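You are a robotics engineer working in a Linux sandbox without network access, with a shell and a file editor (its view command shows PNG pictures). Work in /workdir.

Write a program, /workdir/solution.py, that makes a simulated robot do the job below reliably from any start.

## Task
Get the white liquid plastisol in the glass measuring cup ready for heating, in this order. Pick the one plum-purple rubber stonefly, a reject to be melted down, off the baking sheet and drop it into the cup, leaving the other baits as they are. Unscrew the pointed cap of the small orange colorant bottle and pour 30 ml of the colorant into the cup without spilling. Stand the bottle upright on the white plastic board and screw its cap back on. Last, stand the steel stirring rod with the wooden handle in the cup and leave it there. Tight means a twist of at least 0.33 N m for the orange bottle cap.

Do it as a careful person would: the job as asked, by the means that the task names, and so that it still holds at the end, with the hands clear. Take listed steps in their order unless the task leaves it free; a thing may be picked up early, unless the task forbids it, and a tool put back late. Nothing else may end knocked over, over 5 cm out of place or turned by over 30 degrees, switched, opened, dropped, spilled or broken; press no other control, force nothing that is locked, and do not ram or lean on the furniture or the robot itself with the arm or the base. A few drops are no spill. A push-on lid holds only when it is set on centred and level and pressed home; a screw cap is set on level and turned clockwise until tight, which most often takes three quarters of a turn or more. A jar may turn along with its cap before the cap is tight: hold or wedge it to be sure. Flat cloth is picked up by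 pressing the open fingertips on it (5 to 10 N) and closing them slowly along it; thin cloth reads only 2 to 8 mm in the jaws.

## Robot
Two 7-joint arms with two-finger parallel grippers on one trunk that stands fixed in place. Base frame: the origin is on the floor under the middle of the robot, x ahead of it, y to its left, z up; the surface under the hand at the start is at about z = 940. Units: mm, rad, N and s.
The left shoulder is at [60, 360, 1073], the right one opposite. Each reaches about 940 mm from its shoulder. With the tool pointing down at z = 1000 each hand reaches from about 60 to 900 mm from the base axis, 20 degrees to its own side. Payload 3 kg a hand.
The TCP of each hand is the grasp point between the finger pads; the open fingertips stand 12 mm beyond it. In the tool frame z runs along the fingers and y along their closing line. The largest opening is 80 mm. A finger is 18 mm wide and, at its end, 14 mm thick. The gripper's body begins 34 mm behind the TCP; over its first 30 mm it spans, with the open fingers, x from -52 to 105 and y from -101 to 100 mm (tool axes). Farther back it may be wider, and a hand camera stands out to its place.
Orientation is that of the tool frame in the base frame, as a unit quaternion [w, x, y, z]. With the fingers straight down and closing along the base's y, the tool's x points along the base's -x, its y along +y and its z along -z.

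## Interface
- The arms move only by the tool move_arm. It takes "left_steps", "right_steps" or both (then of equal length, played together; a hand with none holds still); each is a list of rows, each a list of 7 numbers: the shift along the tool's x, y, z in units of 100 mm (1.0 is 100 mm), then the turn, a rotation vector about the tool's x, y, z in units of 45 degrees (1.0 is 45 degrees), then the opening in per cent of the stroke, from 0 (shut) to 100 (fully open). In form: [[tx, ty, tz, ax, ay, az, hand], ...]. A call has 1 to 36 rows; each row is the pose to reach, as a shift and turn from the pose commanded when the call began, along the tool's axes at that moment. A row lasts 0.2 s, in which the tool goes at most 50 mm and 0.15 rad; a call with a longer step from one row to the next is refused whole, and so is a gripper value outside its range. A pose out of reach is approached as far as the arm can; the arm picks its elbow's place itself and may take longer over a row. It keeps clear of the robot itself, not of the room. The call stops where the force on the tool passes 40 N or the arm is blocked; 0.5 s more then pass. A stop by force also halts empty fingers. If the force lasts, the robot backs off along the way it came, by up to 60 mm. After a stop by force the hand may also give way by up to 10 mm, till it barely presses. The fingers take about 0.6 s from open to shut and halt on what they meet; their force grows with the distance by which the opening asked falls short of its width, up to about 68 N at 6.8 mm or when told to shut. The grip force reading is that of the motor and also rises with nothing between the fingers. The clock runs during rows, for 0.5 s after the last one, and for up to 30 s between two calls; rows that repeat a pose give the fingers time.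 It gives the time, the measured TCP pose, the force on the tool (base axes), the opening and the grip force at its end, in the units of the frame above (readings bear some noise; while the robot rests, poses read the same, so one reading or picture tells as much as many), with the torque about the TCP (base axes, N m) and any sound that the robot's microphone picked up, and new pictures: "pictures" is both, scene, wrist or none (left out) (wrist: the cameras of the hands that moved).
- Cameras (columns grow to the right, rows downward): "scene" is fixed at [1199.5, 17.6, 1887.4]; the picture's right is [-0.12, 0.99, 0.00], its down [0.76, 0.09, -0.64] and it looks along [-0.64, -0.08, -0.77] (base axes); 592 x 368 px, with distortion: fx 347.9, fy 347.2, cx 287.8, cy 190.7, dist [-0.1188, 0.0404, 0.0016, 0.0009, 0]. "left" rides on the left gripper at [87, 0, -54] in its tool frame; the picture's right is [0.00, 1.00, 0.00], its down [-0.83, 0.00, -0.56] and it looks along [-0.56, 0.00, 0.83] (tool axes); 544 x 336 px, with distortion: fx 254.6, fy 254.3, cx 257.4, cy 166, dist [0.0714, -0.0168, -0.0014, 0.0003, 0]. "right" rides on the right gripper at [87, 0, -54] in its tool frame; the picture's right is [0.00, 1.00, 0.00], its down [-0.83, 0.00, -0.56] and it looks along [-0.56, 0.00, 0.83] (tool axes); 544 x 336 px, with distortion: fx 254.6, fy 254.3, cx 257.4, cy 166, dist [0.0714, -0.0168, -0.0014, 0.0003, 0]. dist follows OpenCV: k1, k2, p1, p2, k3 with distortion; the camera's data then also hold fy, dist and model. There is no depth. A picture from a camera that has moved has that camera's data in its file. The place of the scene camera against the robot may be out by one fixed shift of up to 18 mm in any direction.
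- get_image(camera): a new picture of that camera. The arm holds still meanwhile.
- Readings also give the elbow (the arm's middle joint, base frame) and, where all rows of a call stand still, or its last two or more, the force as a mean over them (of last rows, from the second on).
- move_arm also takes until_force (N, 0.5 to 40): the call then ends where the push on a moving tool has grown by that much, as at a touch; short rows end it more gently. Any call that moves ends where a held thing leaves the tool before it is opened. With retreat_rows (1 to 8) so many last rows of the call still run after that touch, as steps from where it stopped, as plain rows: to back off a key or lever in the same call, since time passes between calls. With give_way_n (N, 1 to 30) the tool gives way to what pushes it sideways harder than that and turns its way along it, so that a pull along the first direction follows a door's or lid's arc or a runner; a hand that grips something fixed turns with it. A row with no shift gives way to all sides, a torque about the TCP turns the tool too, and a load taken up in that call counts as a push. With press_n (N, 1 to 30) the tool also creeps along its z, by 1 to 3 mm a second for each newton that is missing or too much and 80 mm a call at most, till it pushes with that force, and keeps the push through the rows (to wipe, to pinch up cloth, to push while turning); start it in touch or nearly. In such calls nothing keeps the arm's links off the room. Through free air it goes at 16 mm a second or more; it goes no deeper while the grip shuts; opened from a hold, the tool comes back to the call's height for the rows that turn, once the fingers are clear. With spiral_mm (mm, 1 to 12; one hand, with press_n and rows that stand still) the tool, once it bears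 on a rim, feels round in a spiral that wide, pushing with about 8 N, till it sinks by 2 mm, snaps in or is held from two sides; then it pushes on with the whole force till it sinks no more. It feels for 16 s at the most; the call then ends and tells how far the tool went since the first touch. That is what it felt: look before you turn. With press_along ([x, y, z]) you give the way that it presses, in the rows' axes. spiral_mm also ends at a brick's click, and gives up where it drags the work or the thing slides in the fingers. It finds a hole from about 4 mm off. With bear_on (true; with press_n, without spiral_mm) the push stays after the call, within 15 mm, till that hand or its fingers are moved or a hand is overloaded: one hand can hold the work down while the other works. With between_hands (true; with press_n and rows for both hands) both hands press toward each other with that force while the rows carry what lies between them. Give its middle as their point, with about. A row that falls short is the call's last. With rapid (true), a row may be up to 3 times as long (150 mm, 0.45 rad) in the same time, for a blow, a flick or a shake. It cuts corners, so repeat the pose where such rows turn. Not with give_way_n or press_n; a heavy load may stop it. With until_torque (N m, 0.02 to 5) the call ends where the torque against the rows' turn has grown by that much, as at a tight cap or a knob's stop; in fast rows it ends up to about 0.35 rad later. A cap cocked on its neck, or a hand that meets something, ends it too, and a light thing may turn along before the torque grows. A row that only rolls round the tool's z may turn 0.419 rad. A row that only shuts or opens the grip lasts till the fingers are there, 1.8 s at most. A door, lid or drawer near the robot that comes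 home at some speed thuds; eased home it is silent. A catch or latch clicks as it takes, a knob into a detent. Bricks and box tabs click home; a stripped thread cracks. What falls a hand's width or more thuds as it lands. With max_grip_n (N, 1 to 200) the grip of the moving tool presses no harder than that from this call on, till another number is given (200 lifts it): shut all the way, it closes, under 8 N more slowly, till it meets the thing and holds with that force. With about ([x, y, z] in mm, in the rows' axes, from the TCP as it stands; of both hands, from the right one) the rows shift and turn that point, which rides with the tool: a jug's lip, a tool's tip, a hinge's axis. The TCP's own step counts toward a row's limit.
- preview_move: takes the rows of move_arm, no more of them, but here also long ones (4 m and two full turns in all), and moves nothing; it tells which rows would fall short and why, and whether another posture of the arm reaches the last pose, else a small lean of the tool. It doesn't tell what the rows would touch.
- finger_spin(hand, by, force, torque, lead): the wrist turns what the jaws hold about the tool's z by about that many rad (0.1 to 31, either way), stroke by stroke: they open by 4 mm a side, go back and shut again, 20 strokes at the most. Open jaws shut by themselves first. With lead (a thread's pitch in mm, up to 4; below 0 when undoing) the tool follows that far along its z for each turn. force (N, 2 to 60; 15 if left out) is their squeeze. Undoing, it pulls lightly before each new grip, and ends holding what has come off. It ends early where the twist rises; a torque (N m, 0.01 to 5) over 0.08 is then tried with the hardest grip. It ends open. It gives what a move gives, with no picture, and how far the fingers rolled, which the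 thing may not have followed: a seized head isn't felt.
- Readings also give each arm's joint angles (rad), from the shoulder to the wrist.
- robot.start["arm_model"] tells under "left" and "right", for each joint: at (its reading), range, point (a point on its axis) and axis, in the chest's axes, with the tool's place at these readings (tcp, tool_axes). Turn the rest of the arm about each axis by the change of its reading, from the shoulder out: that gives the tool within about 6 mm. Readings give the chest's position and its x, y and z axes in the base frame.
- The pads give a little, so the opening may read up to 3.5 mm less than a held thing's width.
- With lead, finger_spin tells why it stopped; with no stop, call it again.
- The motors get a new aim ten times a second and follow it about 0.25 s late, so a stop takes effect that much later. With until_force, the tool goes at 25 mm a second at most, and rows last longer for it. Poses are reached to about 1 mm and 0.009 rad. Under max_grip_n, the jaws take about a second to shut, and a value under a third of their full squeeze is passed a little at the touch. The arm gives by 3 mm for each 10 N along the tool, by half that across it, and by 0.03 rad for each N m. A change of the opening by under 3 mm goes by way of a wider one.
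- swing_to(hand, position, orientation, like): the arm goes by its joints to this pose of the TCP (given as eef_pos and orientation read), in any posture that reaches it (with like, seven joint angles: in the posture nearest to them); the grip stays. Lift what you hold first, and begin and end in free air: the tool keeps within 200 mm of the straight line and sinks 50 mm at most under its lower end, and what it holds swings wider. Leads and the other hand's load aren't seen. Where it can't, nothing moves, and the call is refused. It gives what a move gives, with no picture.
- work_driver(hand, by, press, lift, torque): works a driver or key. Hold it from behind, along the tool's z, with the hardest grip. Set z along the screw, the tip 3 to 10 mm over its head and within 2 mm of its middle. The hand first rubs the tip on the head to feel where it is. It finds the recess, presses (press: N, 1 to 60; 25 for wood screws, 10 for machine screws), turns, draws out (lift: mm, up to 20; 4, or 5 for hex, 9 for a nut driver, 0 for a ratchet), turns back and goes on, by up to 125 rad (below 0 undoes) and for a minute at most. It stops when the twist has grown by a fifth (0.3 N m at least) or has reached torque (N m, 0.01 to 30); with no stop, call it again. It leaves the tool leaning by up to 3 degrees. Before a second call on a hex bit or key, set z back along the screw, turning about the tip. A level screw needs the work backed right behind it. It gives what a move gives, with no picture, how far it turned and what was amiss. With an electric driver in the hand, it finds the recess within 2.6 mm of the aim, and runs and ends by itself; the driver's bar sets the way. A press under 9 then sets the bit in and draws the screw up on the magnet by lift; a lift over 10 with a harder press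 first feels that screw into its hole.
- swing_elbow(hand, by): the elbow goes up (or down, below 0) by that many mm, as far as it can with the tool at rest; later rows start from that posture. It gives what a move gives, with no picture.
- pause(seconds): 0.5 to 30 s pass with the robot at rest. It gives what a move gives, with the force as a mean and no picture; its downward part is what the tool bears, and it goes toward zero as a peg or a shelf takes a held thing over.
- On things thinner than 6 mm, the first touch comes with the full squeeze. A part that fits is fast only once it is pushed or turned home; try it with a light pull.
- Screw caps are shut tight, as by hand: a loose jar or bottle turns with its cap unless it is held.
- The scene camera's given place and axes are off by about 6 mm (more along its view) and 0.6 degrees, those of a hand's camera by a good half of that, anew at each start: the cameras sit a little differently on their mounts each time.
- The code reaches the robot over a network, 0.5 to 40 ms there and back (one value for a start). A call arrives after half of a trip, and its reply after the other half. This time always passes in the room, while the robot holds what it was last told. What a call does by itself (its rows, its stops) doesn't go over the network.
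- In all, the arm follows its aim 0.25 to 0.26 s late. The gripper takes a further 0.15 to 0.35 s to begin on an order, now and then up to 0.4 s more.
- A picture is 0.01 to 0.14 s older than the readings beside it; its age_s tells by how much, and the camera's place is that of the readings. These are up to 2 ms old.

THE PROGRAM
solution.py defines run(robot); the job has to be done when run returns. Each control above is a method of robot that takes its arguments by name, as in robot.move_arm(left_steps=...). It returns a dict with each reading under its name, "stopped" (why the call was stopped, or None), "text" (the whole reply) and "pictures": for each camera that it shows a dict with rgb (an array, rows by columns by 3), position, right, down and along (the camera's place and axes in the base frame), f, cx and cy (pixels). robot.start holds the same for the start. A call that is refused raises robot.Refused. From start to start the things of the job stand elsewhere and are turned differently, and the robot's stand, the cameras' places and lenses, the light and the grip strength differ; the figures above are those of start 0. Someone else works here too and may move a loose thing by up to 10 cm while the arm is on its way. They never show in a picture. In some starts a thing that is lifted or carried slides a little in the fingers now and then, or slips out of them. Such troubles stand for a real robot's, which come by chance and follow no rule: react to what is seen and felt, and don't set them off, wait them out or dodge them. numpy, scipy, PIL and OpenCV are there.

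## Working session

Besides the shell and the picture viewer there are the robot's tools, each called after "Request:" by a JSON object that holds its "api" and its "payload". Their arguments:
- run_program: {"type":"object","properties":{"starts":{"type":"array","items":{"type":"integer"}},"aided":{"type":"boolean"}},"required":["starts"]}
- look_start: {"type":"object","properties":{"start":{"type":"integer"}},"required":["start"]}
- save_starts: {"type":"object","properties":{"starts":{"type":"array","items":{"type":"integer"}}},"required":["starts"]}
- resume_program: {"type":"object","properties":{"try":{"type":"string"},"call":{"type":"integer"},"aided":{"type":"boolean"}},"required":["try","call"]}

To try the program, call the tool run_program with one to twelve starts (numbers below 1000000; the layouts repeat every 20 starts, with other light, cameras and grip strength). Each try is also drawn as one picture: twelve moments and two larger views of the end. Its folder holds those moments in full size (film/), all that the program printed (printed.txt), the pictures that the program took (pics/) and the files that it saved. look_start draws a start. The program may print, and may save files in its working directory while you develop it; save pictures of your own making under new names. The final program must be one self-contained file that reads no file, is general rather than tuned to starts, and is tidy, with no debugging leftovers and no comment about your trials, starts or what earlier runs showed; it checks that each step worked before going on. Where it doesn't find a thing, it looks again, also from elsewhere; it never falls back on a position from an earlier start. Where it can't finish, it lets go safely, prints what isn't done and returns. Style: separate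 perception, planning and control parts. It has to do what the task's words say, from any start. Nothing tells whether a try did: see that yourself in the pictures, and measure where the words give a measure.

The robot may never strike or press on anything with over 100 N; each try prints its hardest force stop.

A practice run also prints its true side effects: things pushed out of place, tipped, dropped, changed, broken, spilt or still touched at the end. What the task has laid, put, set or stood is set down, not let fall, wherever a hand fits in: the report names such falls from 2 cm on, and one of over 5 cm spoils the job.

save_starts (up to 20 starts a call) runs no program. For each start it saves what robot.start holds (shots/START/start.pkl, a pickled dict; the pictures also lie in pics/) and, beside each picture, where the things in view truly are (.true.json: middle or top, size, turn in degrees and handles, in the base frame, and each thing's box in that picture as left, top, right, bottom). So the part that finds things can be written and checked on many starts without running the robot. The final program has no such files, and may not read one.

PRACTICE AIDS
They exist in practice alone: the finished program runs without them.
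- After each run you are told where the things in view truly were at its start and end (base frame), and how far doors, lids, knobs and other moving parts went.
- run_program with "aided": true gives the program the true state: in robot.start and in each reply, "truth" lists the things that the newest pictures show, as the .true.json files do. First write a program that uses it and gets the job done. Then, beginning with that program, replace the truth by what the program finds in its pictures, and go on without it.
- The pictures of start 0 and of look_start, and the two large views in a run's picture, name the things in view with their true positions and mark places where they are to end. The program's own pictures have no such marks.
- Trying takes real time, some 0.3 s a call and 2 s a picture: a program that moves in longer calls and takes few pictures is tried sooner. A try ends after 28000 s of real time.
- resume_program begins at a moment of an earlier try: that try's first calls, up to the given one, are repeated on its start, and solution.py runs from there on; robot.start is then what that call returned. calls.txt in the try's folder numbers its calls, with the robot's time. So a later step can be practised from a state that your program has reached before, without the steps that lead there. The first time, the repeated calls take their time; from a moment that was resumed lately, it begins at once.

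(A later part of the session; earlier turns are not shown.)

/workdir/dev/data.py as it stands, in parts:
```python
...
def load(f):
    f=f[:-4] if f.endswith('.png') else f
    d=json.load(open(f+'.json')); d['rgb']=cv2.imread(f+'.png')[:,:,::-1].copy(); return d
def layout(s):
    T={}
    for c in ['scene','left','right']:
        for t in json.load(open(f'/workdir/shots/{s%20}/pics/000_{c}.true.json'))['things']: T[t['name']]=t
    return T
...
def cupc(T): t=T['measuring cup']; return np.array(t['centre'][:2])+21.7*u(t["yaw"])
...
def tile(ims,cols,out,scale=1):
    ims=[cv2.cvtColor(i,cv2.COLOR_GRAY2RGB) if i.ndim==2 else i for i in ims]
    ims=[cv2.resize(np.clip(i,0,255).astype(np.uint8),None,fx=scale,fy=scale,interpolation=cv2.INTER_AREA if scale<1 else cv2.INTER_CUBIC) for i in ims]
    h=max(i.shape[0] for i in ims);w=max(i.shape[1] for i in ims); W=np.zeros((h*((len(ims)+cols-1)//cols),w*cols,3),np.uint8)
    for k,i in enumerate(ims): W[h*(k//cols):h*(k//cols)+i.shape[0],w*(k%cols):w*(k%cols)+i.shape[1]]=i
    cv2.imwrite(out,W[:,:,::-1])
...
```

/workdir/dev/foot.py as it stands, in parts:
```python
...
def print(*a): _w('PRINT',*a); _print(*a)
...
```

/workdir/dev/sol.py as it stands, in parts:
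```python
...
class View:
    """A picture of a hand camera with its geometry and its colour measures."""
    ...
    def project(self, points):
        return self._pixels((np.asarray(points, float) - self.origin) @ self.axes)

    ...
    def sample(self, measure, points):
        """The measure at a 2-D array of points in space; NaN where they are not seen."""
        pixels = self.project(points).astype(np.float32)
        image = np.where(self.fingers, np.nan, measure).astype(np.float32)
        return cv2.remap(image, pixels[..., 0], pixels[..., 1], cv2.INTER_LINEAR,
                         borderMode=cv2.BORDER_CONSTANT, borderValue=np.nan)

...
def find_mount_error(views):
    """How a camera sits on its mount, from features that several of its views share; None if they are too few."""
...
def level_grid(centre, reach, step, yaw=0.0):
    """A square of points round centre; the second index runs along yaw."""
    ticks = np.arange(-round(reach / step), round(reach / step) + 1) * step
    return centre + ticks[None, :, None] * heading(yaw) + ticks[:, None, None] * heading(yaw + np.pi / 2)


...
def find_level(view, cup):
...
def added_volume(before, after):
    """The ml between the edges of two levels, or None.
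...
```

Request:
{"api": "run_program", "payload": {"starts": [280,281,282,283,284,285,286,287,288,289]}}

```text
start 280: the program ran to its end; ended at 442 s after 198 calls; force stops 0; side effects: none; picture: runs/051_start280/film.png
truly, at the start (base frame, mm): plum stonefly middle [739.0, 183.0, 947.0], turned 37.0 degrees; measuring cup middle [469.0, -47.0, 998.0], turned -126.0 degrees; orange colorant bottle middle [546.0, 64.0, 1003.0], turned 126.0 degrees; white board top [778.0, -297.0, 950.0], turned -45.0 degrees; stirring rod middle [374.0, 105.0, 948.0], turned 45.0 degrees; orange bottle cap middle [546.0, 64.0, 1080.0], turned 126.0 degrees; plastic board middle [778.0, -297.0, 945.0], turned -45.0 degrees; tub lid middle [738.0, 55.0, 999.0], turned -45.0 degrees
truly, at the end (base frame, mm): measuring cup middle [469.0, -47.0, 998.0], turned -126.0 degrees; orange colorant bottle middle [734.0, -247.0, 1014.0], turned 152.0 degrees; white board top [778.0, -297.0, 950.0], turned -45.0 degrees; stirring rod middle [424.0, -71.0, 1035.0], turned 13.0 degrees; black stonefly middle [675.0, 321.0, 947.0], turned 10.0 degrees; brown stonefly middle [737.0, 324.0, 947.0], turned 125.0 degrees
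truly, parts that move: hook drawer slides from 0 (shut) to 300 (open) mm: 0 at the start, 0 to 0 on the way, 0 at the end; tool drawer slides from 0 (shut) to 300 (open) mm: 0 at the start, 0 to 0 on the way, 0 at the end
The level in the cup has risen by 20.1 ml in all.
The level in the cup has risen by 29.9 ml in all.
Done.

start 281: the program ran to its end; ended at 424 s after 202 calls; force stops 0; side effects: none; picture: runs/051_start281/film.png
truly, at the start (base frame, mm): plum stonefly middle [704.0, 218.0, 947.0], turned 37.0 degrees; measuring cup middle [424.0, -29.0, 998.0], turned 36.0 degrees; orange colorant bottle middle [469.0, -141.0, 1003.0], turned -59.0 degrees; white board top [742.0, -262.0, 950.0], turned -45.0 degrees; stirring rod middle [374.0, 94.0, 948.0], turned -146.0 degrees; orange bottle cap middle [469.0, -141.0, 1080.0], turned -59.0 degrees; tub lid middle [703.0, 90.0, 999.0], turned -45.0 degrees; plastisol puck middle [703.0, 90.0, 967.0], turned -45.0 degrees; bait tub middle [703.0, 90.0, 974.0], turned -45.0 degrees; plastic board middle [742.0, -262.0, 945.0], turned -45.0 degrees; black stonefly middle [640.0, 356.0, 947.0], turned 10.0 degrees; baking sheet middle [752.0, 195.0, 952.0], turned -43.0 degrees; brown stonefly middle [725.0, 324.0, 947.0], turned 105.0 degrees; brown stonefly middle [701.0, 359.0, 947.0], turned 125.0 degrees; black stonefly middle [659.0, 393.0, 947.0], turned 5.0 degrees; amber grub middle [771.0, 81.0, 949.0]
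truly, at the end (base frame, mm): measuring cup middle [424.0, -29.0, 998.0], turned 36.0 degrees; orange colorant bottle middle [697.0, -262.0, 1014.0], turned -49.0 degrees; white board top [742.0, -262.0, 950.0], turned -45.0 degrees; stirring rod middle [419.0, -44.0, 1035.0], turned 49.0 degrees; brown stonefly middle [701.0, 359.0, 947.0], turned 125.0 degrees; brown stonefly middle [726.0, 324.0, 947.0], turned 105.0 degrees
truly, parts that move: hook drawer slides from 0 (shut) to 300 (open) mm: 0 at the start, 0 to 0 on the way, 0 at the end; tool drawer slides from 0 (shut) to 300 (open) mm: 0 at the start, 0 to 0 on the way, 0 at the end
The level in the cup has risen by 18.6 ml in all.
The level in the cup has risen by 29.0 ml in all.
Done.

start 282: the program ran to its end; ended at 423 s after 204 calls; force stops 0; side effects: none; picture: runs/051_start282/film.png
truly, at the start (base frame, mm): plum stonefly middle [704.0, 218.0, 947.0], turned 37.0 degrees; measuring cup middle [371.0, -8.0, 998.0], turned 136.0 degrees; orange colorant bottle middle [503.0, -105.0, 1003.0], turned 68.0 degrees; white board top [742.0, -262.0, 950.0], turned -45.0 degrees; stirring rod middle [317.0, 143.0, 948.0], turned -115.0 degrees; orange bottle cap middle [503.0, -105.0, 1080.0], turned 68.0 degrees; tub lid middle [703.0, 90.0, 999.0], turned -45.0 degrees; black stonefly middle [640.0, 356.0, 947.0], turned 10.0 degrees; black stonefly middle [659.0, 393.0, 947.0], turned 5.0 degrees; plastisol puck middle [703.0, 90.0, 967.0], turned -45.0 degrees; bait tub middle [703.0, 90.0, 974.0], turned -45.0 degrees; brown stonefly middle [701.0, 359.0, 947.0], turned 125.0 degrees; brown stonefly middle [725.0, 324.0, 947.0], turned 105.0 degrees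; baking sheet middle [752.0, 195.0, 952.0], turned -43.0 degrees; lime stonefly middle [815.0, 240.0, 948.0]; amber grub middle [771.0, 81.0, 949.0]
truly, at the end (base frame, mm): measuring cup middle [371.0, -8.0, 998.0], turned 136.0 degrees; orange colorant bottle middle [659.0, -224.0, 1014.0], turned 85.0 degrees; white board top [743.0, -262.0, 950.0], turned -45.0 degrees; stirring rod middle [332.0, -18.0, 1035.0], turned 46.0 degrees; black stonefly middle [640.0, 356.0, 947.0], turned 10.0 degrees; black stonefly middle [660.0, 393.0, 947.0], turned 5.0 degrees; brown stonefly middle [702.0, 359.0, 947.0], turned 125.0 degrees; brown stonefly middle [726.0, 324.0, 947.0], turned 105.0 degrees
truly, parts that move: hook drawer slides from 0 (shut) to 300 (open) mm: 0 at the start, 0 to 0 on the way, 0 at the end; tool drawer slides from 0 (shut) to 300 (open) mm: 0 at the start, 0 to 0 on the way, 0 at the end
The level in the cup has risen by 19.7 ml in all.
The level in the cup has risen by 30.2 ml in all.
Done.

start 283: the program ran to its end; ended at 685 s after 344 calls; force stops 0; side effects: stir rod on the floor; stir rod was dropped, not set down; picture: runs/051_start283/film.png
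truly, at the start (base frame, mm): plum stonefly middle [739.0, 183.0, 947.0], turned 37.0 degrees; measuring cup middle [546.0, 2.0, 998.0], turned 131.0 degrees; orange colorant bottle middle [440.0, -65.0, 1003.0], turned 45.0 degrees; white board top [778.0, -297.0, 950.0], turned -45.0 degrees; stirring rod middle [408.0, 119.0, 948.0], turned -88.0 degrees; orange bottle cap middle [440.0, -65.0, 1080.0], turned 45.0 degrees; plastic board middle [778.0, -297.0, 945.0], turned -45.0 degrees; tub lid middle [738.0, 55.0, 999.0], turned -45.0 degrees
truly, at the end (base frame, mm): measuring cup middle [546.0, 2.0, 998.0], turned 131.0 degrees; orange colorant bottle middle [684.0, -299.0, 1014.0], turned 76.0 degrees; white board top [778.0, -297.0, 950.0], turned -45.0 degrees; black stonefly middle [675.0, 321.0, 947.0], turned 10.0 degrees; black stonefly middle [695.0, 357.0, 947.0], turned 5.0 degrees; brown stonefly middle [737.0, 324.0, 947.0], turned 125.0 degrees; orange bottle cap middle [684.0, -299.0, 1091.0], turned -12.0 degrees
truly, parts that move: hook drawer slides from 0 (shut) to 300 (open) mm: 0 at the start, 0 to 0 on the way, 0 at the end; tool drawer slides from 0 (shut) to 300 (open) mm: 0 at the start, 0 to 0 on the way, 0 at the end
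The level in the cup has risen by 22.2 ml in all.
The spots on the liquid have risen by 6.4 ml more.
Trying again: the left hand ended 70 mm short (stopped in row 9 (left hand): the held thing left the tool; the commanded pose is now the measured one).
Trying again: the left hand ended 89 mm short (stopped in row 8 (left hand): the held thing left the tool; the commanded pose is now the measured one).
Trying again: the rod is not to be seen.
Trying again: the rod is not to be seen.
Trying again: the rod is not to be seen.
Trying again: the rod is not to be seen.
Not done: standing the rod in the cup. Reason: the rod is not to be seen.

start 284: the program ran to its end; ended at 450 s after 221 calls; force stops 0; side effects: none; picture: runs/051_start284/film.png
truly, at the start (base frame, mm): plum stonefly middle [739.0, 183.0, 947.0], turned 37.0 degrees; measuring cup middle [451.0, 84.0, 998.0], turned 44.0 degrees; orange colorant bottle middle [424.0, -59.0, 1003.0], turned -112.0 degrees; white board top [778.0, -297.0, 950.0], turned -45.0 degrees; stirring rod middle [414.0, 209.0, 948.0], turned 48.0 degrees; orange bottle cap middle [424.0, -59.0, 1080.0], turned -112.0 degrees
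truly, at the end (base frame, mm): measuring cup middle [451.0, 84.0, 998.0], turned 44.0 degrees; orange colorant bottle middle [689.0, -254.0, 1014.0], turned -91.0 degrees; white board top [778.0, -297.0, 950.0], turned -45.0 degrees; stirring rod middle [451.0, 68.0, 1035.0], turned 63.0 degrees; black stonefly middle [675.0, 321.0, 947.0], turned 10.0 degrees; black stonefly middle [695.0, 357.0, 947.0], turned 5.0 degrees; brown stonefly middle [737.0, 324.0, 947.0], turned 125.0 degrees
truly, parts that move: hook drawer slides from 0 (shut) to 300 (open) mm: 0 at the start, 0 to 0 on the way, 0 at the end; tool drawer slides from 0 (shut) to 300 (open) mm: 0 at the start, 0 to 0 on the way, 0 at the end
The level in the cup has risen by 20.2 ml in all.
The level in the cup has risen by 32.1 ml in all.
Done.

start 285: the program ran to its end; ended at 441 s after 203 calls; force stops 0; side effects: none; picture: runs/051_start285/film.png
truly, at the start (base frame, mm): plum stonefly middle [704.0, 218.0, 947.0], turned 37.0 degrees; measuring cup middle [431.0, 69.0, 998.0], turned 1.0 degrees; orange colorant bottle middle [566.0, 5.0, 1003.0], turned -43.0 degrees; white board top [742.0, -262.0, 950.0], turned -45.0 degrees; stirring rod middle [339.0, 141.0, 948.0], turned 45.0 degrees; orange bottle cap middle [566.0, 5.0, 1080.0], turned -43.0 degrees; black stonefly middle [640.0, 356.0, 947.0], turned 10.0 degrees; tub lid middle [703.0, 90.0, 999.0], turned -45.0 degrees; black stonefly middle [659.0, 393.0, 947.0], turned 5.0 degrees; brown stonefly middle [701.0, 359.0, 947.0], turned 125.0 degrees; brown stonefly middle [725.0, 324.0, 947.0], turned 105.0 degrees; plastisol puck middle [703.0, 90.0, 967.0], turned -45.0 degrees; bait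 tub middle [703.0, 90.0, 974.0], turned -45.0 degrees; baking sheet middle [752.0, 195.0, 952.0], turned -43.0 degrees; lime stonefly middle [815.0, 240.0, 948.0]
truly, at the end (base frame, mm): measuring cup middle [431.0, 69.0, 998.0], turned 1.0 degrees; orange colorant bottle middle [677.0, -243.0, 1014.0], turned -16.0 degrees; white board top [743.0, -262.0, 950.0], turned -45.0 degrees; stirring rod middle [435.0, 40.0, 1035.0], turned 60.0 degrees; black stonefly middle [640.0, 356.0, 947.0], turned 10.0 degrees; brown stonefly middle [702.0, 359.0, 947.0], turned 125.0 degrees; brown stonefly middle [726.0, 324.0, 947.0], turned 105.0 degrees
truly, parts that move: hook drawer slides from 0 (shut) to 300 (open) mm: 0 at the start, 0 to 0 on the way, 0 at the end; tool drawer slides from 0 (shut) to 300 (open) mm: 0 at the start, 0 to 0 on the way, 0 at the end
The level in the cup has risen by 21.6 ml in all.
The level in the cup has risen by 31.2 ml in all.
Done.

start 286: the program ran to its end; ended at 471 s after 218 calls; force stops 0; side effects: none; picture: runs/051_start286/film.png
truly, at the start (base frame, mm): plum stonefly middle [704.0, 218.0, 947.0], turned 37.0 degrees; measuring cup middle [406.0, 34.0, 998.0], turned -154.0 degrees; orange colorant bottle middle [556.0, -117.0, 1003.0], turned -140.0 degrees; white board top [742.0, -262.0, 950.0], turned -45.0 degrees; stirring rod middle [314.0, 139.0, 948.0], turned 48.0 degrees; orange bottle cap middle [556.0, -117.0, 1080.0], turned -140.0 degrees; tub lid middle [703.0, 90.0, 999.0], turned -45.0 degrees
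truly, at the end (base frame, mm): measuring cup middle [406.0, 34.0, 998.0], turned -154.0 degrees; orange colorant bottle middle [654.0, -221.0, 1014.0], turned -126.0 degrees; white board top [743.0, -262.0, 950.0], turned -45.0 degrees; stirring rod middle [366.0, -1.0, 1035.0], turned 50.0 degrees; black stonefly middle [640.0, 356.0, 947.0], turned 10.0 degrees; black stonefly middle [659.0, 393.0, 947.0], turned 5.0 degrees; brown stonefly middle [701.0, 359.0, 947.0], turned 125.0 degrees; brown stonefly middle [725.0, 324.0, 947.0], turned 105.0 degrees
truly, parts that move: hook drawer slides from 0 (shut) to 300 (open) mm: 0 at the start, 0 to 0 on the way, 0 at the end; tool drawer slides from 0 (shut) to 300 (open) mm: 0 at the start, 0 to 0 on the way, 0 at the end
The level in the cup has risen by 21.9 ml in all.
The level in the cup has risen by 31.6 ml in all.
Done.

start 287: the program ran to its end; ended at 420 s after 199 calls; force stops 0; side effects: none; picture: runs/051_start287/film.png
truly, at the start (base frame, mm): plum stonefly middle [739.0, 253.0, 947.0], turned 37.0 degrees; measuring cup middle [482.0, 97.0, 998.0], turned 109.0 degrees; orange colorant bottle middle [590.0, -69.0, 1003.0], turned -119.0 degrees; white board top [778.0, -226.0, 950.0], turned -45.0 degrees; stirring rod middle [374.0, 176.0, 948.0], turned 45.0 degrees; orange bottle cap middle [590.0, -69.0, 1080.0], turned -119.0 degrees; black stonefly middle [675.0, 392.0, 947.0], turned 10.0 degrees; black stonefly middle [695.0, 428.0, 947.0], turned 5.0 degrees; tub lid middle [738.0, 126.0, 999.0], turned -45.0 degrees; brown stonefly middle [737.0, 394.0, 947.0], turned 125.0 degrees; brown stonefly middle [761.0, 359.0, 947.0], turned 105.0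 degrees; plastisol puck middle [738.0, 126.0, 967.0], turned -45.0 degrees; bait tub middle [738.0, 126.0, 974.0], turned -45.0 degrees; baking sheet middle [788.0, 231.0, 952.0], turned -43.0 degrees; lime stonefly middle [850.0, 275.0, 948.0]; lime stonefly middle [871.0, 294.0, 948.0]
truly, at the end (base frame, mm): measuring cup middle [482.0, 97.0, 998.0], turned 109.0 degrees; orange colorant bottle middle [726.0, -222.0, 1014.0], turned -104.0 degrees; white board top [778.0, -226.0, 950.0], turned -45.0 degrees; stirring rod middle [460.0, 86.0, 1035.0], turned 65.0 degrees; black stonefly middle [675.0, 392.0, 947.0], turned 10.0 degrees; black stonefly middle [695.0, 428.0, 947.0], turned 5.0 degrees; brown stonefly middle [737.0, 394.0, 947.0], turned 125.0 degrees; brown stonefly middle [761.0, 359.0, 947.0], turned 105.0 degrees
truly, parts that move: hook drawer slides from 0 (shut) to 300 (open) mm: 0 at the start, 0 to 0 on the way, 0 at the end; tool drawer slides from 0 (shut) to 300 (open) mm: 0 at the start, 0 to 0 on the way, 0 at the end
The level in the cup has risen by 19.0 ml in all.
The level in the cup has risen by 32.4 ml in all.
Done.

start 288: the program ran to its end; ended at 467 s after 215 calls; force stops 0; side effects: none; picture: runs/051_start288/film.png
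truly, at the start (base frame, mm): plum stonefly middle [704.0, 218.0, 947.0], turned 37.0 degrees; measuring cup middle [419.0, -43.0, 998.0], turned 144.0 degrees; orange colorant bottle middle [522.0, 28.0, 1003.0], turned 8.0 degrees; white board top [742.0, -262.0, 950.0], turned -45.0 degrees; stirring rod middle [327.0, 93.0, 948.0], turned -109.0 degrees; orange bottle cap middle [522.0, 28.0, 1080.0], turned 8.0 degrees; plastic board middle [742.0, -262.0, 945.0], turned -45.0 degrees; tub lid middle [703.0, 90.0, 999.0], turned -45.0 degrees; black stonefly middle [640.0, 356.0, 947.0], turned 10.0 degrees
truly, at the end (base frame, mm): measuring cup middle [419.0, -43.0, 998.0], turned 144.0 degrees; orange colorant bottle middle [697.0, -257.0, 1014.0], turned 23.0 degrees; white board top [742.0, -262.0, 950.0], turned -45.0 degrees; stirring rod middle [380.0, -56.0, 1035.0], turned 47.0 degrees
truly, parts that move: hook drawer slides from 0 (shut) to 300 (open) mm: 0 at the start, 0 to 0 on the way, 0 at the end; tool drawer slides from 0 (shut) to 300 (open) mm: 0 at the start, 0 to 0 on the way, 0 at the end
The level in the cup has risen by 24.2 ml in all.
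The level in the cup has risen by 32.7 ml in all.
Trying again: the fingers came down on something beside the rod.
Done.

start 289: the program ran to its end; ended at 448 s after 201 calls; force stops 0; side effects: none; picture: runs/051_start289/film.png
truly, at the start (base frame, mm): plum stonefly middle [704.0, 289.0, 947.0], turned 37.0 degrees; measuring cup middle [420.0, 97.0, 998.0], turned -63.0 degrees; orange colorant bottle middle [537.0, -25.0, 1003.0], turned 39.0 degrees; white board top [743.0, -191.0, 950.0], turned -45.0 degrees; stirring rod middle [338.0, 211.0, 948.0], turned 45.0 degrees; orange bottle cap middle [537.0, -25.0, 1080.0], turned 39.0 degrees; tub lid middle [703.0, 161.0, 999.0], turned -45.0 degrees; plastic board middle [743.0, -191.0, 945.0], turned -45.0 degrees; plastisol puck middle [703.0, 161.0, 967.0], turned -45.0 degrees; bait tub middle [703.0, 161.0, 974.0], turned -45.0 degrees; black stonefly middle [640.0, 427.0, 947.0], turned 10.0 degrees; baking sheet middle [752.0, 266.0, 952.0], turned -43.0 degrees; brown stonefly middle [725.0, 395.0, 947.0], turned 105.0 degrees; brown stonefly middle [701.0, 430.0, 947.0], turned 125.0 degrees; black stonefly middle [659.0, 464.0, 947.0], turned 5.0 degrees; amber grub middle [771.0, 152.0, 949.0]
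truly, at the end (base frame, mm): measuring cup middle [420.0, 97.0, 998.0], turned -63.0 degrees; orange colorant bottle middle [692.0, -189.0, 1014.0], turned 63.0 degrees; white board top [743.0, -191.0, 950.0], turned -45.0 degrees; stirring rod middle [410.0, 51.0, 1035.0], turned 57.0 degrees; black stonefly middle [640.0, 427.0, 947.0], turned 10.0 degrees; black stonefly middle [659.0, 464.0, 947.0], turned 5.0 degrees; brown stonefly middle [701.0, 430.0, 947.0], turned 125.0 degrees; tub lid middle [703.0, 161.0, 999.0], turned -45.0 degrees; brown stonefly middle [725.0, 395.0, 947.0], turned 105.0 degrees; bait tub middle [703.0, 161.0, 974.0], turned -45.0 degrees
truly, parts that move: tool drawer slides from 0 (shut) to 300 (open) mm: 0 at the start, 0 to 0 on the way, 0 at the end; hook drawer slides from 0 (shut) to 300 (open) mm: 0 at the start, 0 to 0 on the way, 0 at the end
The level in the cup has risen by 23.7 ml in all.
The spots on the liquid have risen by 7.2 ml more.
Done.
```

```bash
cd /workdir; ls runs/051_start283 runs/051_start283/film; ls runs/051_start283/pics/*.png | wc -l; ls runs/051_start283/pics/*.png | sed 's/.*\///' | tr '\n' ' '; sed -n 160,235p runs/051_start283/calls.txt | cut -c1-200
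```

```text
runs/051_start283:
calls.txt
film
film.png
pics
printed.txt
solution.py

runs/051_start283/film:
00_0s.png
01_28s.png
02_59s.png
03_81s.png
04_109s.png
05_141s.png
06_208s.png
07_261s.png
08_350s.png
09_438s.png
10_573s.png
11_685s.png
105
000_left.png 000_right.png 000_scene.png 003_right.png 006_right.png 008_right.png 011_right.png 013_right.png 018_left.png 021_left.png 023_left.png 026_left.png 028_left.png 031_left.png 033_left.png 041_left.png 050_left.png 054_left.png 058_left.png 064_left.png 071_right.png 073_right.png 077_right.png 121_right.png 125_left.png 128_left.png 133_right.png 134_left.png 137_right.png 141_right.png 147_right.png 151_left.png 160_left.png 165_right.png 201_right.png 205_left.png 207_left.png 222_left.png 224_left.png 226_left.png 240_left.png 242_left.png 244_left.png 246_left.png 249_left.png 251_left.png 253_left.png 255_left.png 257_left.png 259_left.png 261_left.png 264_left.png 266_left.png 270_left.png 272_left.png 274_left.png 276_left.png 279_left.png 281_left.png 283_left.png 285_left.png 287_left.png 289_left.png 291_left.png 294_left.png 296_left.png 300_left.png 302_left.png 304_left.png 306_left.png 308_left.png 311_left.png 313_left.png 315_left.png 317_left.png 319_left.png 321_left.png 323_left.png 325_left.png 330_left.png 332_left.png 334_left.png 336_left.png 338_left.png 340_left.png 342_left.png 344_left.png 347_left.png 349_left.png 351_left.png 353_left.png 355_left.png 359_left.png 361_left.png 363_left.png 366_left.png 368_left.png 370_left.png 372_left.png 374_left.png 376_left.png 378_left.png 380_left.png 382_left.png 385_left.png 160 338.0 s move_arm
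161 339.2 s move_arm
162 340.4 s move_arm
163 343.3 s move_arm
164 346.4 s move_arm
165 349.8 s swing_to
166 353.3 s move_arm
167 353.3 s get_image
168 354.6 s move_arm
169 357.1 s swing_to
170 362.0 s move_arm
171 362.0 s get_image
172 364.4 s move_arm
173 364.5 s get_image
174 369.7 s move_arm
175 370.8 s move_arm
176 373.0 s move_arm
177 373.9 s move_arm
178 377.6 s move_arm
179 380.5 s move_arm
180 381.7 s move_arm
181 383.9 s move_arm
182 384.9 s move_arm
183 386.8 s move_arm
184 389.1 s swing_to
185 392.7 s move_arm
186 392.7 s get_image
187 395.2 s move_arm
188 395.2 s get_image
189 397.7 s move_arm
190 397.7 s get_image
191 403.3 s move_arm
192 404.2 s move_arm
193 406.3 s move_arm
194 407.3 s move_arm
195 411.2 s move_arm
196 414.8 s move_arm
197 416.0 s move_arm
198 418.1 s move_arm
199 419.0 s move_arm
200 421.0 s move_arm
201 423.2 s swing_to
202 426.8 s move_arm
203 426.8 s get_image
204 429.6 s move_arm
205 429.7 s get_image
206 431.9 s move_arm
207 432.0 s get_image
208 434.7 s move_arm
209 434.8 s get_image
210 437.9 s move_arm
211 437.9 s get_image
212 441.1 s move_arm
213 441.1 s get_image
214 444.1 s move_arm
215 444.2 s get_image
216 446.9 s move_arm
217 446.9 s get_image
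218 451.2 s move_arm
219 451.2 s get_image
220 455.5 s move_arm
221 455.5 s get_image
222 459.8 s move_arm
223 459.9 s get_image
224 463.8 s move_arm
225 463.8 s get_image
226 469.0 s move_arm
227 469.1 s get_image
228 471.4 s move_arm
229 474.2 s swing_to
230 477.8 s move_arm
231 477.8 s get_image
232 480.7 s move_arm
233 480.7 s get_image
234 483.1 s move_arm
235 483.1 s get_image
```

View /workdir/runs/051_start283/film.png

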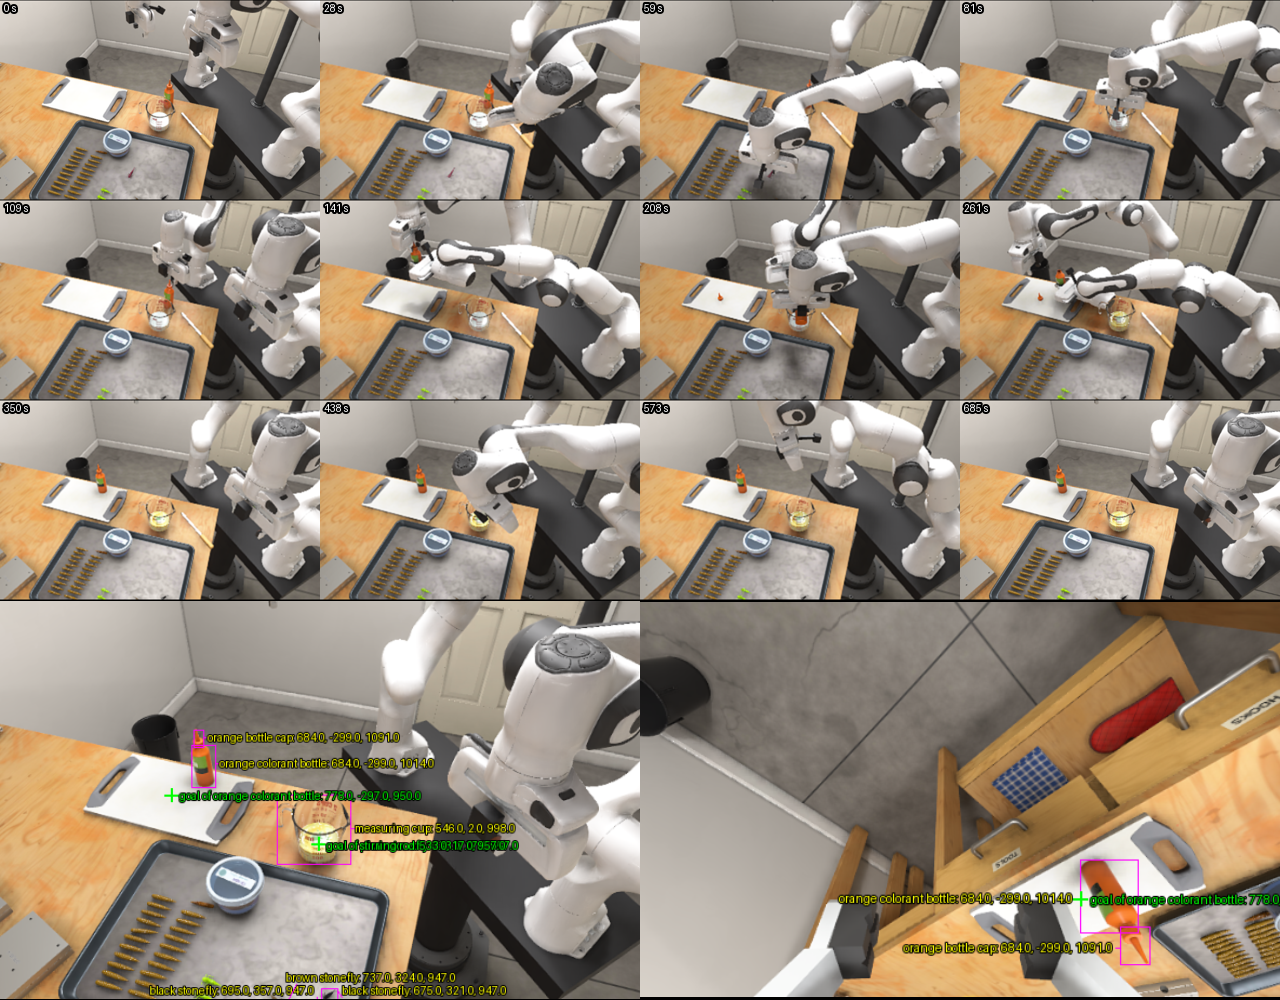

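```bash
cd /workdir; python3 - <<'E'
import sys; sys.path.insert(0,'dev')
from data import *
r='runs/051_start283/pics/'
tile([load(r+f)['rgb'] for f in ['205_left','207_left','224_left','226_left']],2,'dev/o.png')
E
```

```text
(no output)
```

View /workdir/dev/o.png

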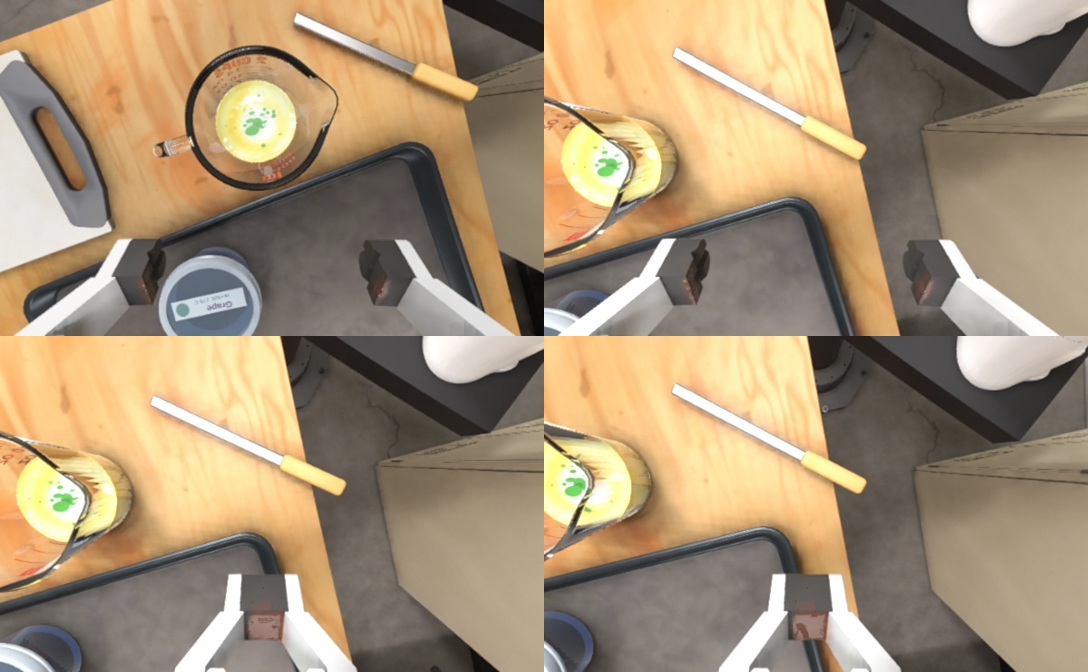

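```bash
cd /workdir; ls runs | wc -l; for f in runs/0[2-5]*/printed.txt; do n=$(grep -c "left the tool\|slipped" $f); if [ $n -gt 0 ]; then echo "$f: $(grep -n 'left the tool\|slipped\|level in\|Done\|Not done' $f | sed 's/the commanded pose.*//; s/Trying again: the//; s/The level in the cup has risen by/L/; s/the held thing left the tool//' | cut -c1-70 | tr '\n' ' ')"; fi; done; grep -l "Done\.\|Not done" runs/0[2-5]*/printed.txt | wc -l
```

```text
203
runs/024_start147/printed.txt: 1:L 32.3 ml. 2: left hand ended 89 mm short (stopped in row 7 (left hand): ;  3: left hand ended 81 mm short (stopped in row 7 (left hand): ;  4:Done. 
runs/024_start151/printed.txt: 1: right hand ended 1 mm short (stopped in row 7 (right hand): ;  2:L 30.1 ml. 3:Done. 
runs/037_start219/printed.txt: 5: left hand ended 71 mm short (stopped in row 7 (left hand): ;  7:Not done: standing the rod in the cup. Reason: the arm cannot bring  
runs/040_start232/printed.txt: 1:L 22.6 ml in all. 2:L 31.2 ml in all. 3: left hand ended 92 mm short (stopped in row 7 (left hand): ;  4: rod has slipped out of the fingers. 6:Done. 
runs/041_start234/printed.txt: 1: right hand ended 0 mm short (stopped in row 7 (right hand): ;  2:L 24.3 ml in all. 3:L 31.7 ml in all. 4:Done. 
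runs/042_start221/printed.txt: 2: right hand ended 1 mm short (stopped in row 4 (right hand): ;  3:Done. 
runs/044_start250/printed.txt: 1: stonefly has slipped out of the fingers. 2:L 21.5 ml in all. 3:L 31.8 ml in all. 4:Done. 
runs/044_start253/printed.txt: 1: right hand ended 2 mm short (stopped in row 7 (right hand): ;  4:Not done: unscrewing the cap; pouring the colorant; standing the bot 
runs/049_start523/printed.txt: 1: right hand ended 9 mm short (stopped in row 7 (right hand): ;  2:L 22.0 ml in all. 3:L 31.4 ml in all. 4:Done. 
runs/051_start283/printed.txt: 1:L 22.2 ml in all. 3: left hand ended 70 mm short (stopped in row 9 (left hand): ;  4: left hand ended 89 mm short (stopped in row 8 (left hand): ;  9:Not done: standing the rod in the cup. Reason: the rod is not to be  
140
```

```bash
cd /workdir; cat > dev/s3.py <<'E'
import sys; sys.path.insert(0,'/workdir/dev')
from data import *; import sol
ims=[]
for s in range(20):
    p=load(f'/workdir/shots/{s}/pics/000_scene.png'); v=sol.View(p,80,np.zeros(6)); v.fingers[:]=False
    g=sol.level_grid(np.array([470,60,940.]),300,2.5)
    im=np.stack([np.nan_to_num(v.sample(v.rgb[...,k],g)) for k in range(3)],-1)[::-1].copy()
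    cv2.putText(im,str(s),(3,14),0,0.5,(255,0,0),2); ims.append(im)
tile(ims,5,'dev/o.png')
E
python3 dev/s3.py
```

```text
(no output)
```

View /workdir/dev/o.png

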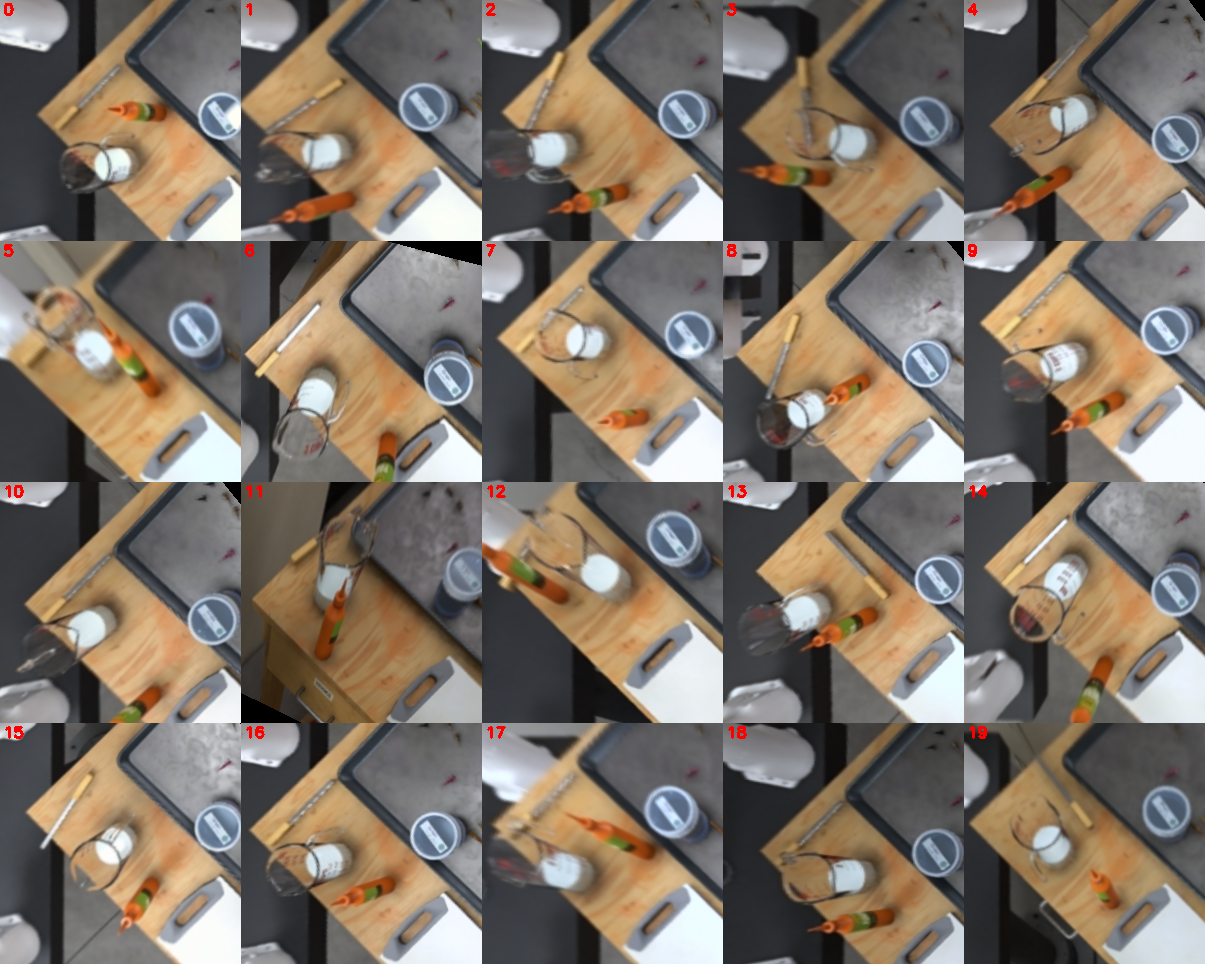

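```bash
cd /workdir; ls runs/051_start289/pics/*.png | sed 's/.*\///' | tr '\n' ' '; cat > dev/s4.py <<'E'
import sys; sys.path.insert(0,'/workdir/dev')
from data import *; import sol,warnings
warnings.simplefilter('ignore'); np.set_printoptions(precision=1,suppress=True,linewidth=250)
ims=[]
for run in sys.argv[1:]:
    s=int(run.split('start')[1]); cup=np.r_[cupc(layout(s)),940]
    fs=sorted(glob.glob(f'/workdir/runs/{run}/pics/*right.png'))
    err=sol.find_mount_error([sol.View(load(f),0,np.zeros(6)) for f in fs[1:6]])
    fs=[f for f in fs if load(f)['position'][2]<1070]
    V=[sol.View(load(f),0,err) for f in fs]; L=[sol.find_level(v,cup) for v in V]
    print(run,len(L),[sol.added_volume(L[0],l) for l in L[1:]])
    for l in L: print(l.edge[::2],l.spots)
    for v in V:
        c=v.project(cup+45*sol.UP).astype(int); ims.append(v.rgb[c[1]-50:c[1]+50,c[0]-70:c[0]+70])
tile(ims,3,'dev/o.png',3)
E
python3 dev/s4.py 051_start283 051_start289 051_start288
```

```text
000_left.png 000_right.png 000_scene.png 003_right.png 006_right.png 008_right.png 011_right.png 013_right.png 018_left.png 021_left.png 023_left.png 026_left.png 028_left.png 031_left.png 033_left.png 041_left.png 043_left.png 054_left.png 058_left.png 062_left.png 068_left.png 073_right.png 079_right.png 083_right.png 123_right.png 127_left.png 131_left.png 138_right.png 139_left.png 142_right.png 146_right.png 152_right.png 156_left.png 165_left.png 170_right.png 209_right.png 213_left.png 215_left.png 225_left.png 229_left.png 236_left.png 051_start283 3 [22.152941176470907, 21.84000000000031]
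[34.5 34.6 34.3 35.1 35.3 35.1 35.2 34.5 34.8 35.2 34.6 34.5 35.4 35.2 35.3 35.3 35.2 35.1 34.9 34.8 34.6 34.4 34.5 34.1 34.  33.6] nan
[38.9 38.9 40.  38.8 39.3 39.5 41.3 38.4 39.2 39.7 40.8 38.7 39.5 39.2 39.2 38.8 38.9 38.8 38.9 38.7 38.5 38.8 38.3 38.4 38.5 37.8] 39.36650041614933
[38.8 38.9 40.  38.8 39.3 39.5 41.3 38.4 39.1 39.7 40.7 38.7 39.5 39.2 39.  38.8 38.8 38.7 38.9 38.6 38.5 38.8 38.3 38.3 38.5 37.7] 40.50857403290287
051_start289 3 [23.710638297872674, 23.794042553191822]
[34.4 35.  35.3 35.5 35.8 36.1 36.3 36.4 36.5 36.6 36.7 36.6 36.7 36.8 36.8 36.8 37.  36.9 37.  37.  36.8 36.6 36.7 36.6 36.3 35.9] nan
[38.8 39.1 39.4 39.6 40.3 40.4 40.5 40.6 40.8 41.  40.7 40.9 41.  41.1 41.2 41.  41.2 40.2 40.9 41.1 40.7 40.2 40.8 41.1 40.6 40.2] 40.5150741343928
[38.7 39.  39.5 39.8 40.3 40.4 40.6 40.8 40.9 41.1 40.7 41.  41.1 41.2 41.1 41.1 41.3 40.3 40.7 41.1 40.7 40.4 40.9 40.9 40.7 40.2] 41.807770432528976
051_start288 3 [24.222978723404594, 32.50666666666713]
[34.8 34.9 34.4 34.5 35.4 34.9 34.9 35.4 35.4 35.5 35.5 35.5 35.4 35.4 35.3 35.3 35.2 35.  34.9 34.6 34.5 34.2 34.3 33.8 33.6 33.1] nan
[39.  39.7 39.2 39.3 41.7 40.  38.9 39.6 39.7 39.8 39.7 39.8 39.6 39.6 39.6 39.5 39.4 39.2 39.2 38.9 38.8 38.6 38.6 38.2 38.  37.5] 40.28059047393408
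[40.7 41.5 40.4 41.  43.2 40.9 42.6 41.2 41.2 41.4 41.  41.2 41.2 41.1 41.1 40.9 40.8 40.7 40.8 40.5 40.5 40.2 40.  39.7 39.3 39. ] 41.70626905472616
```

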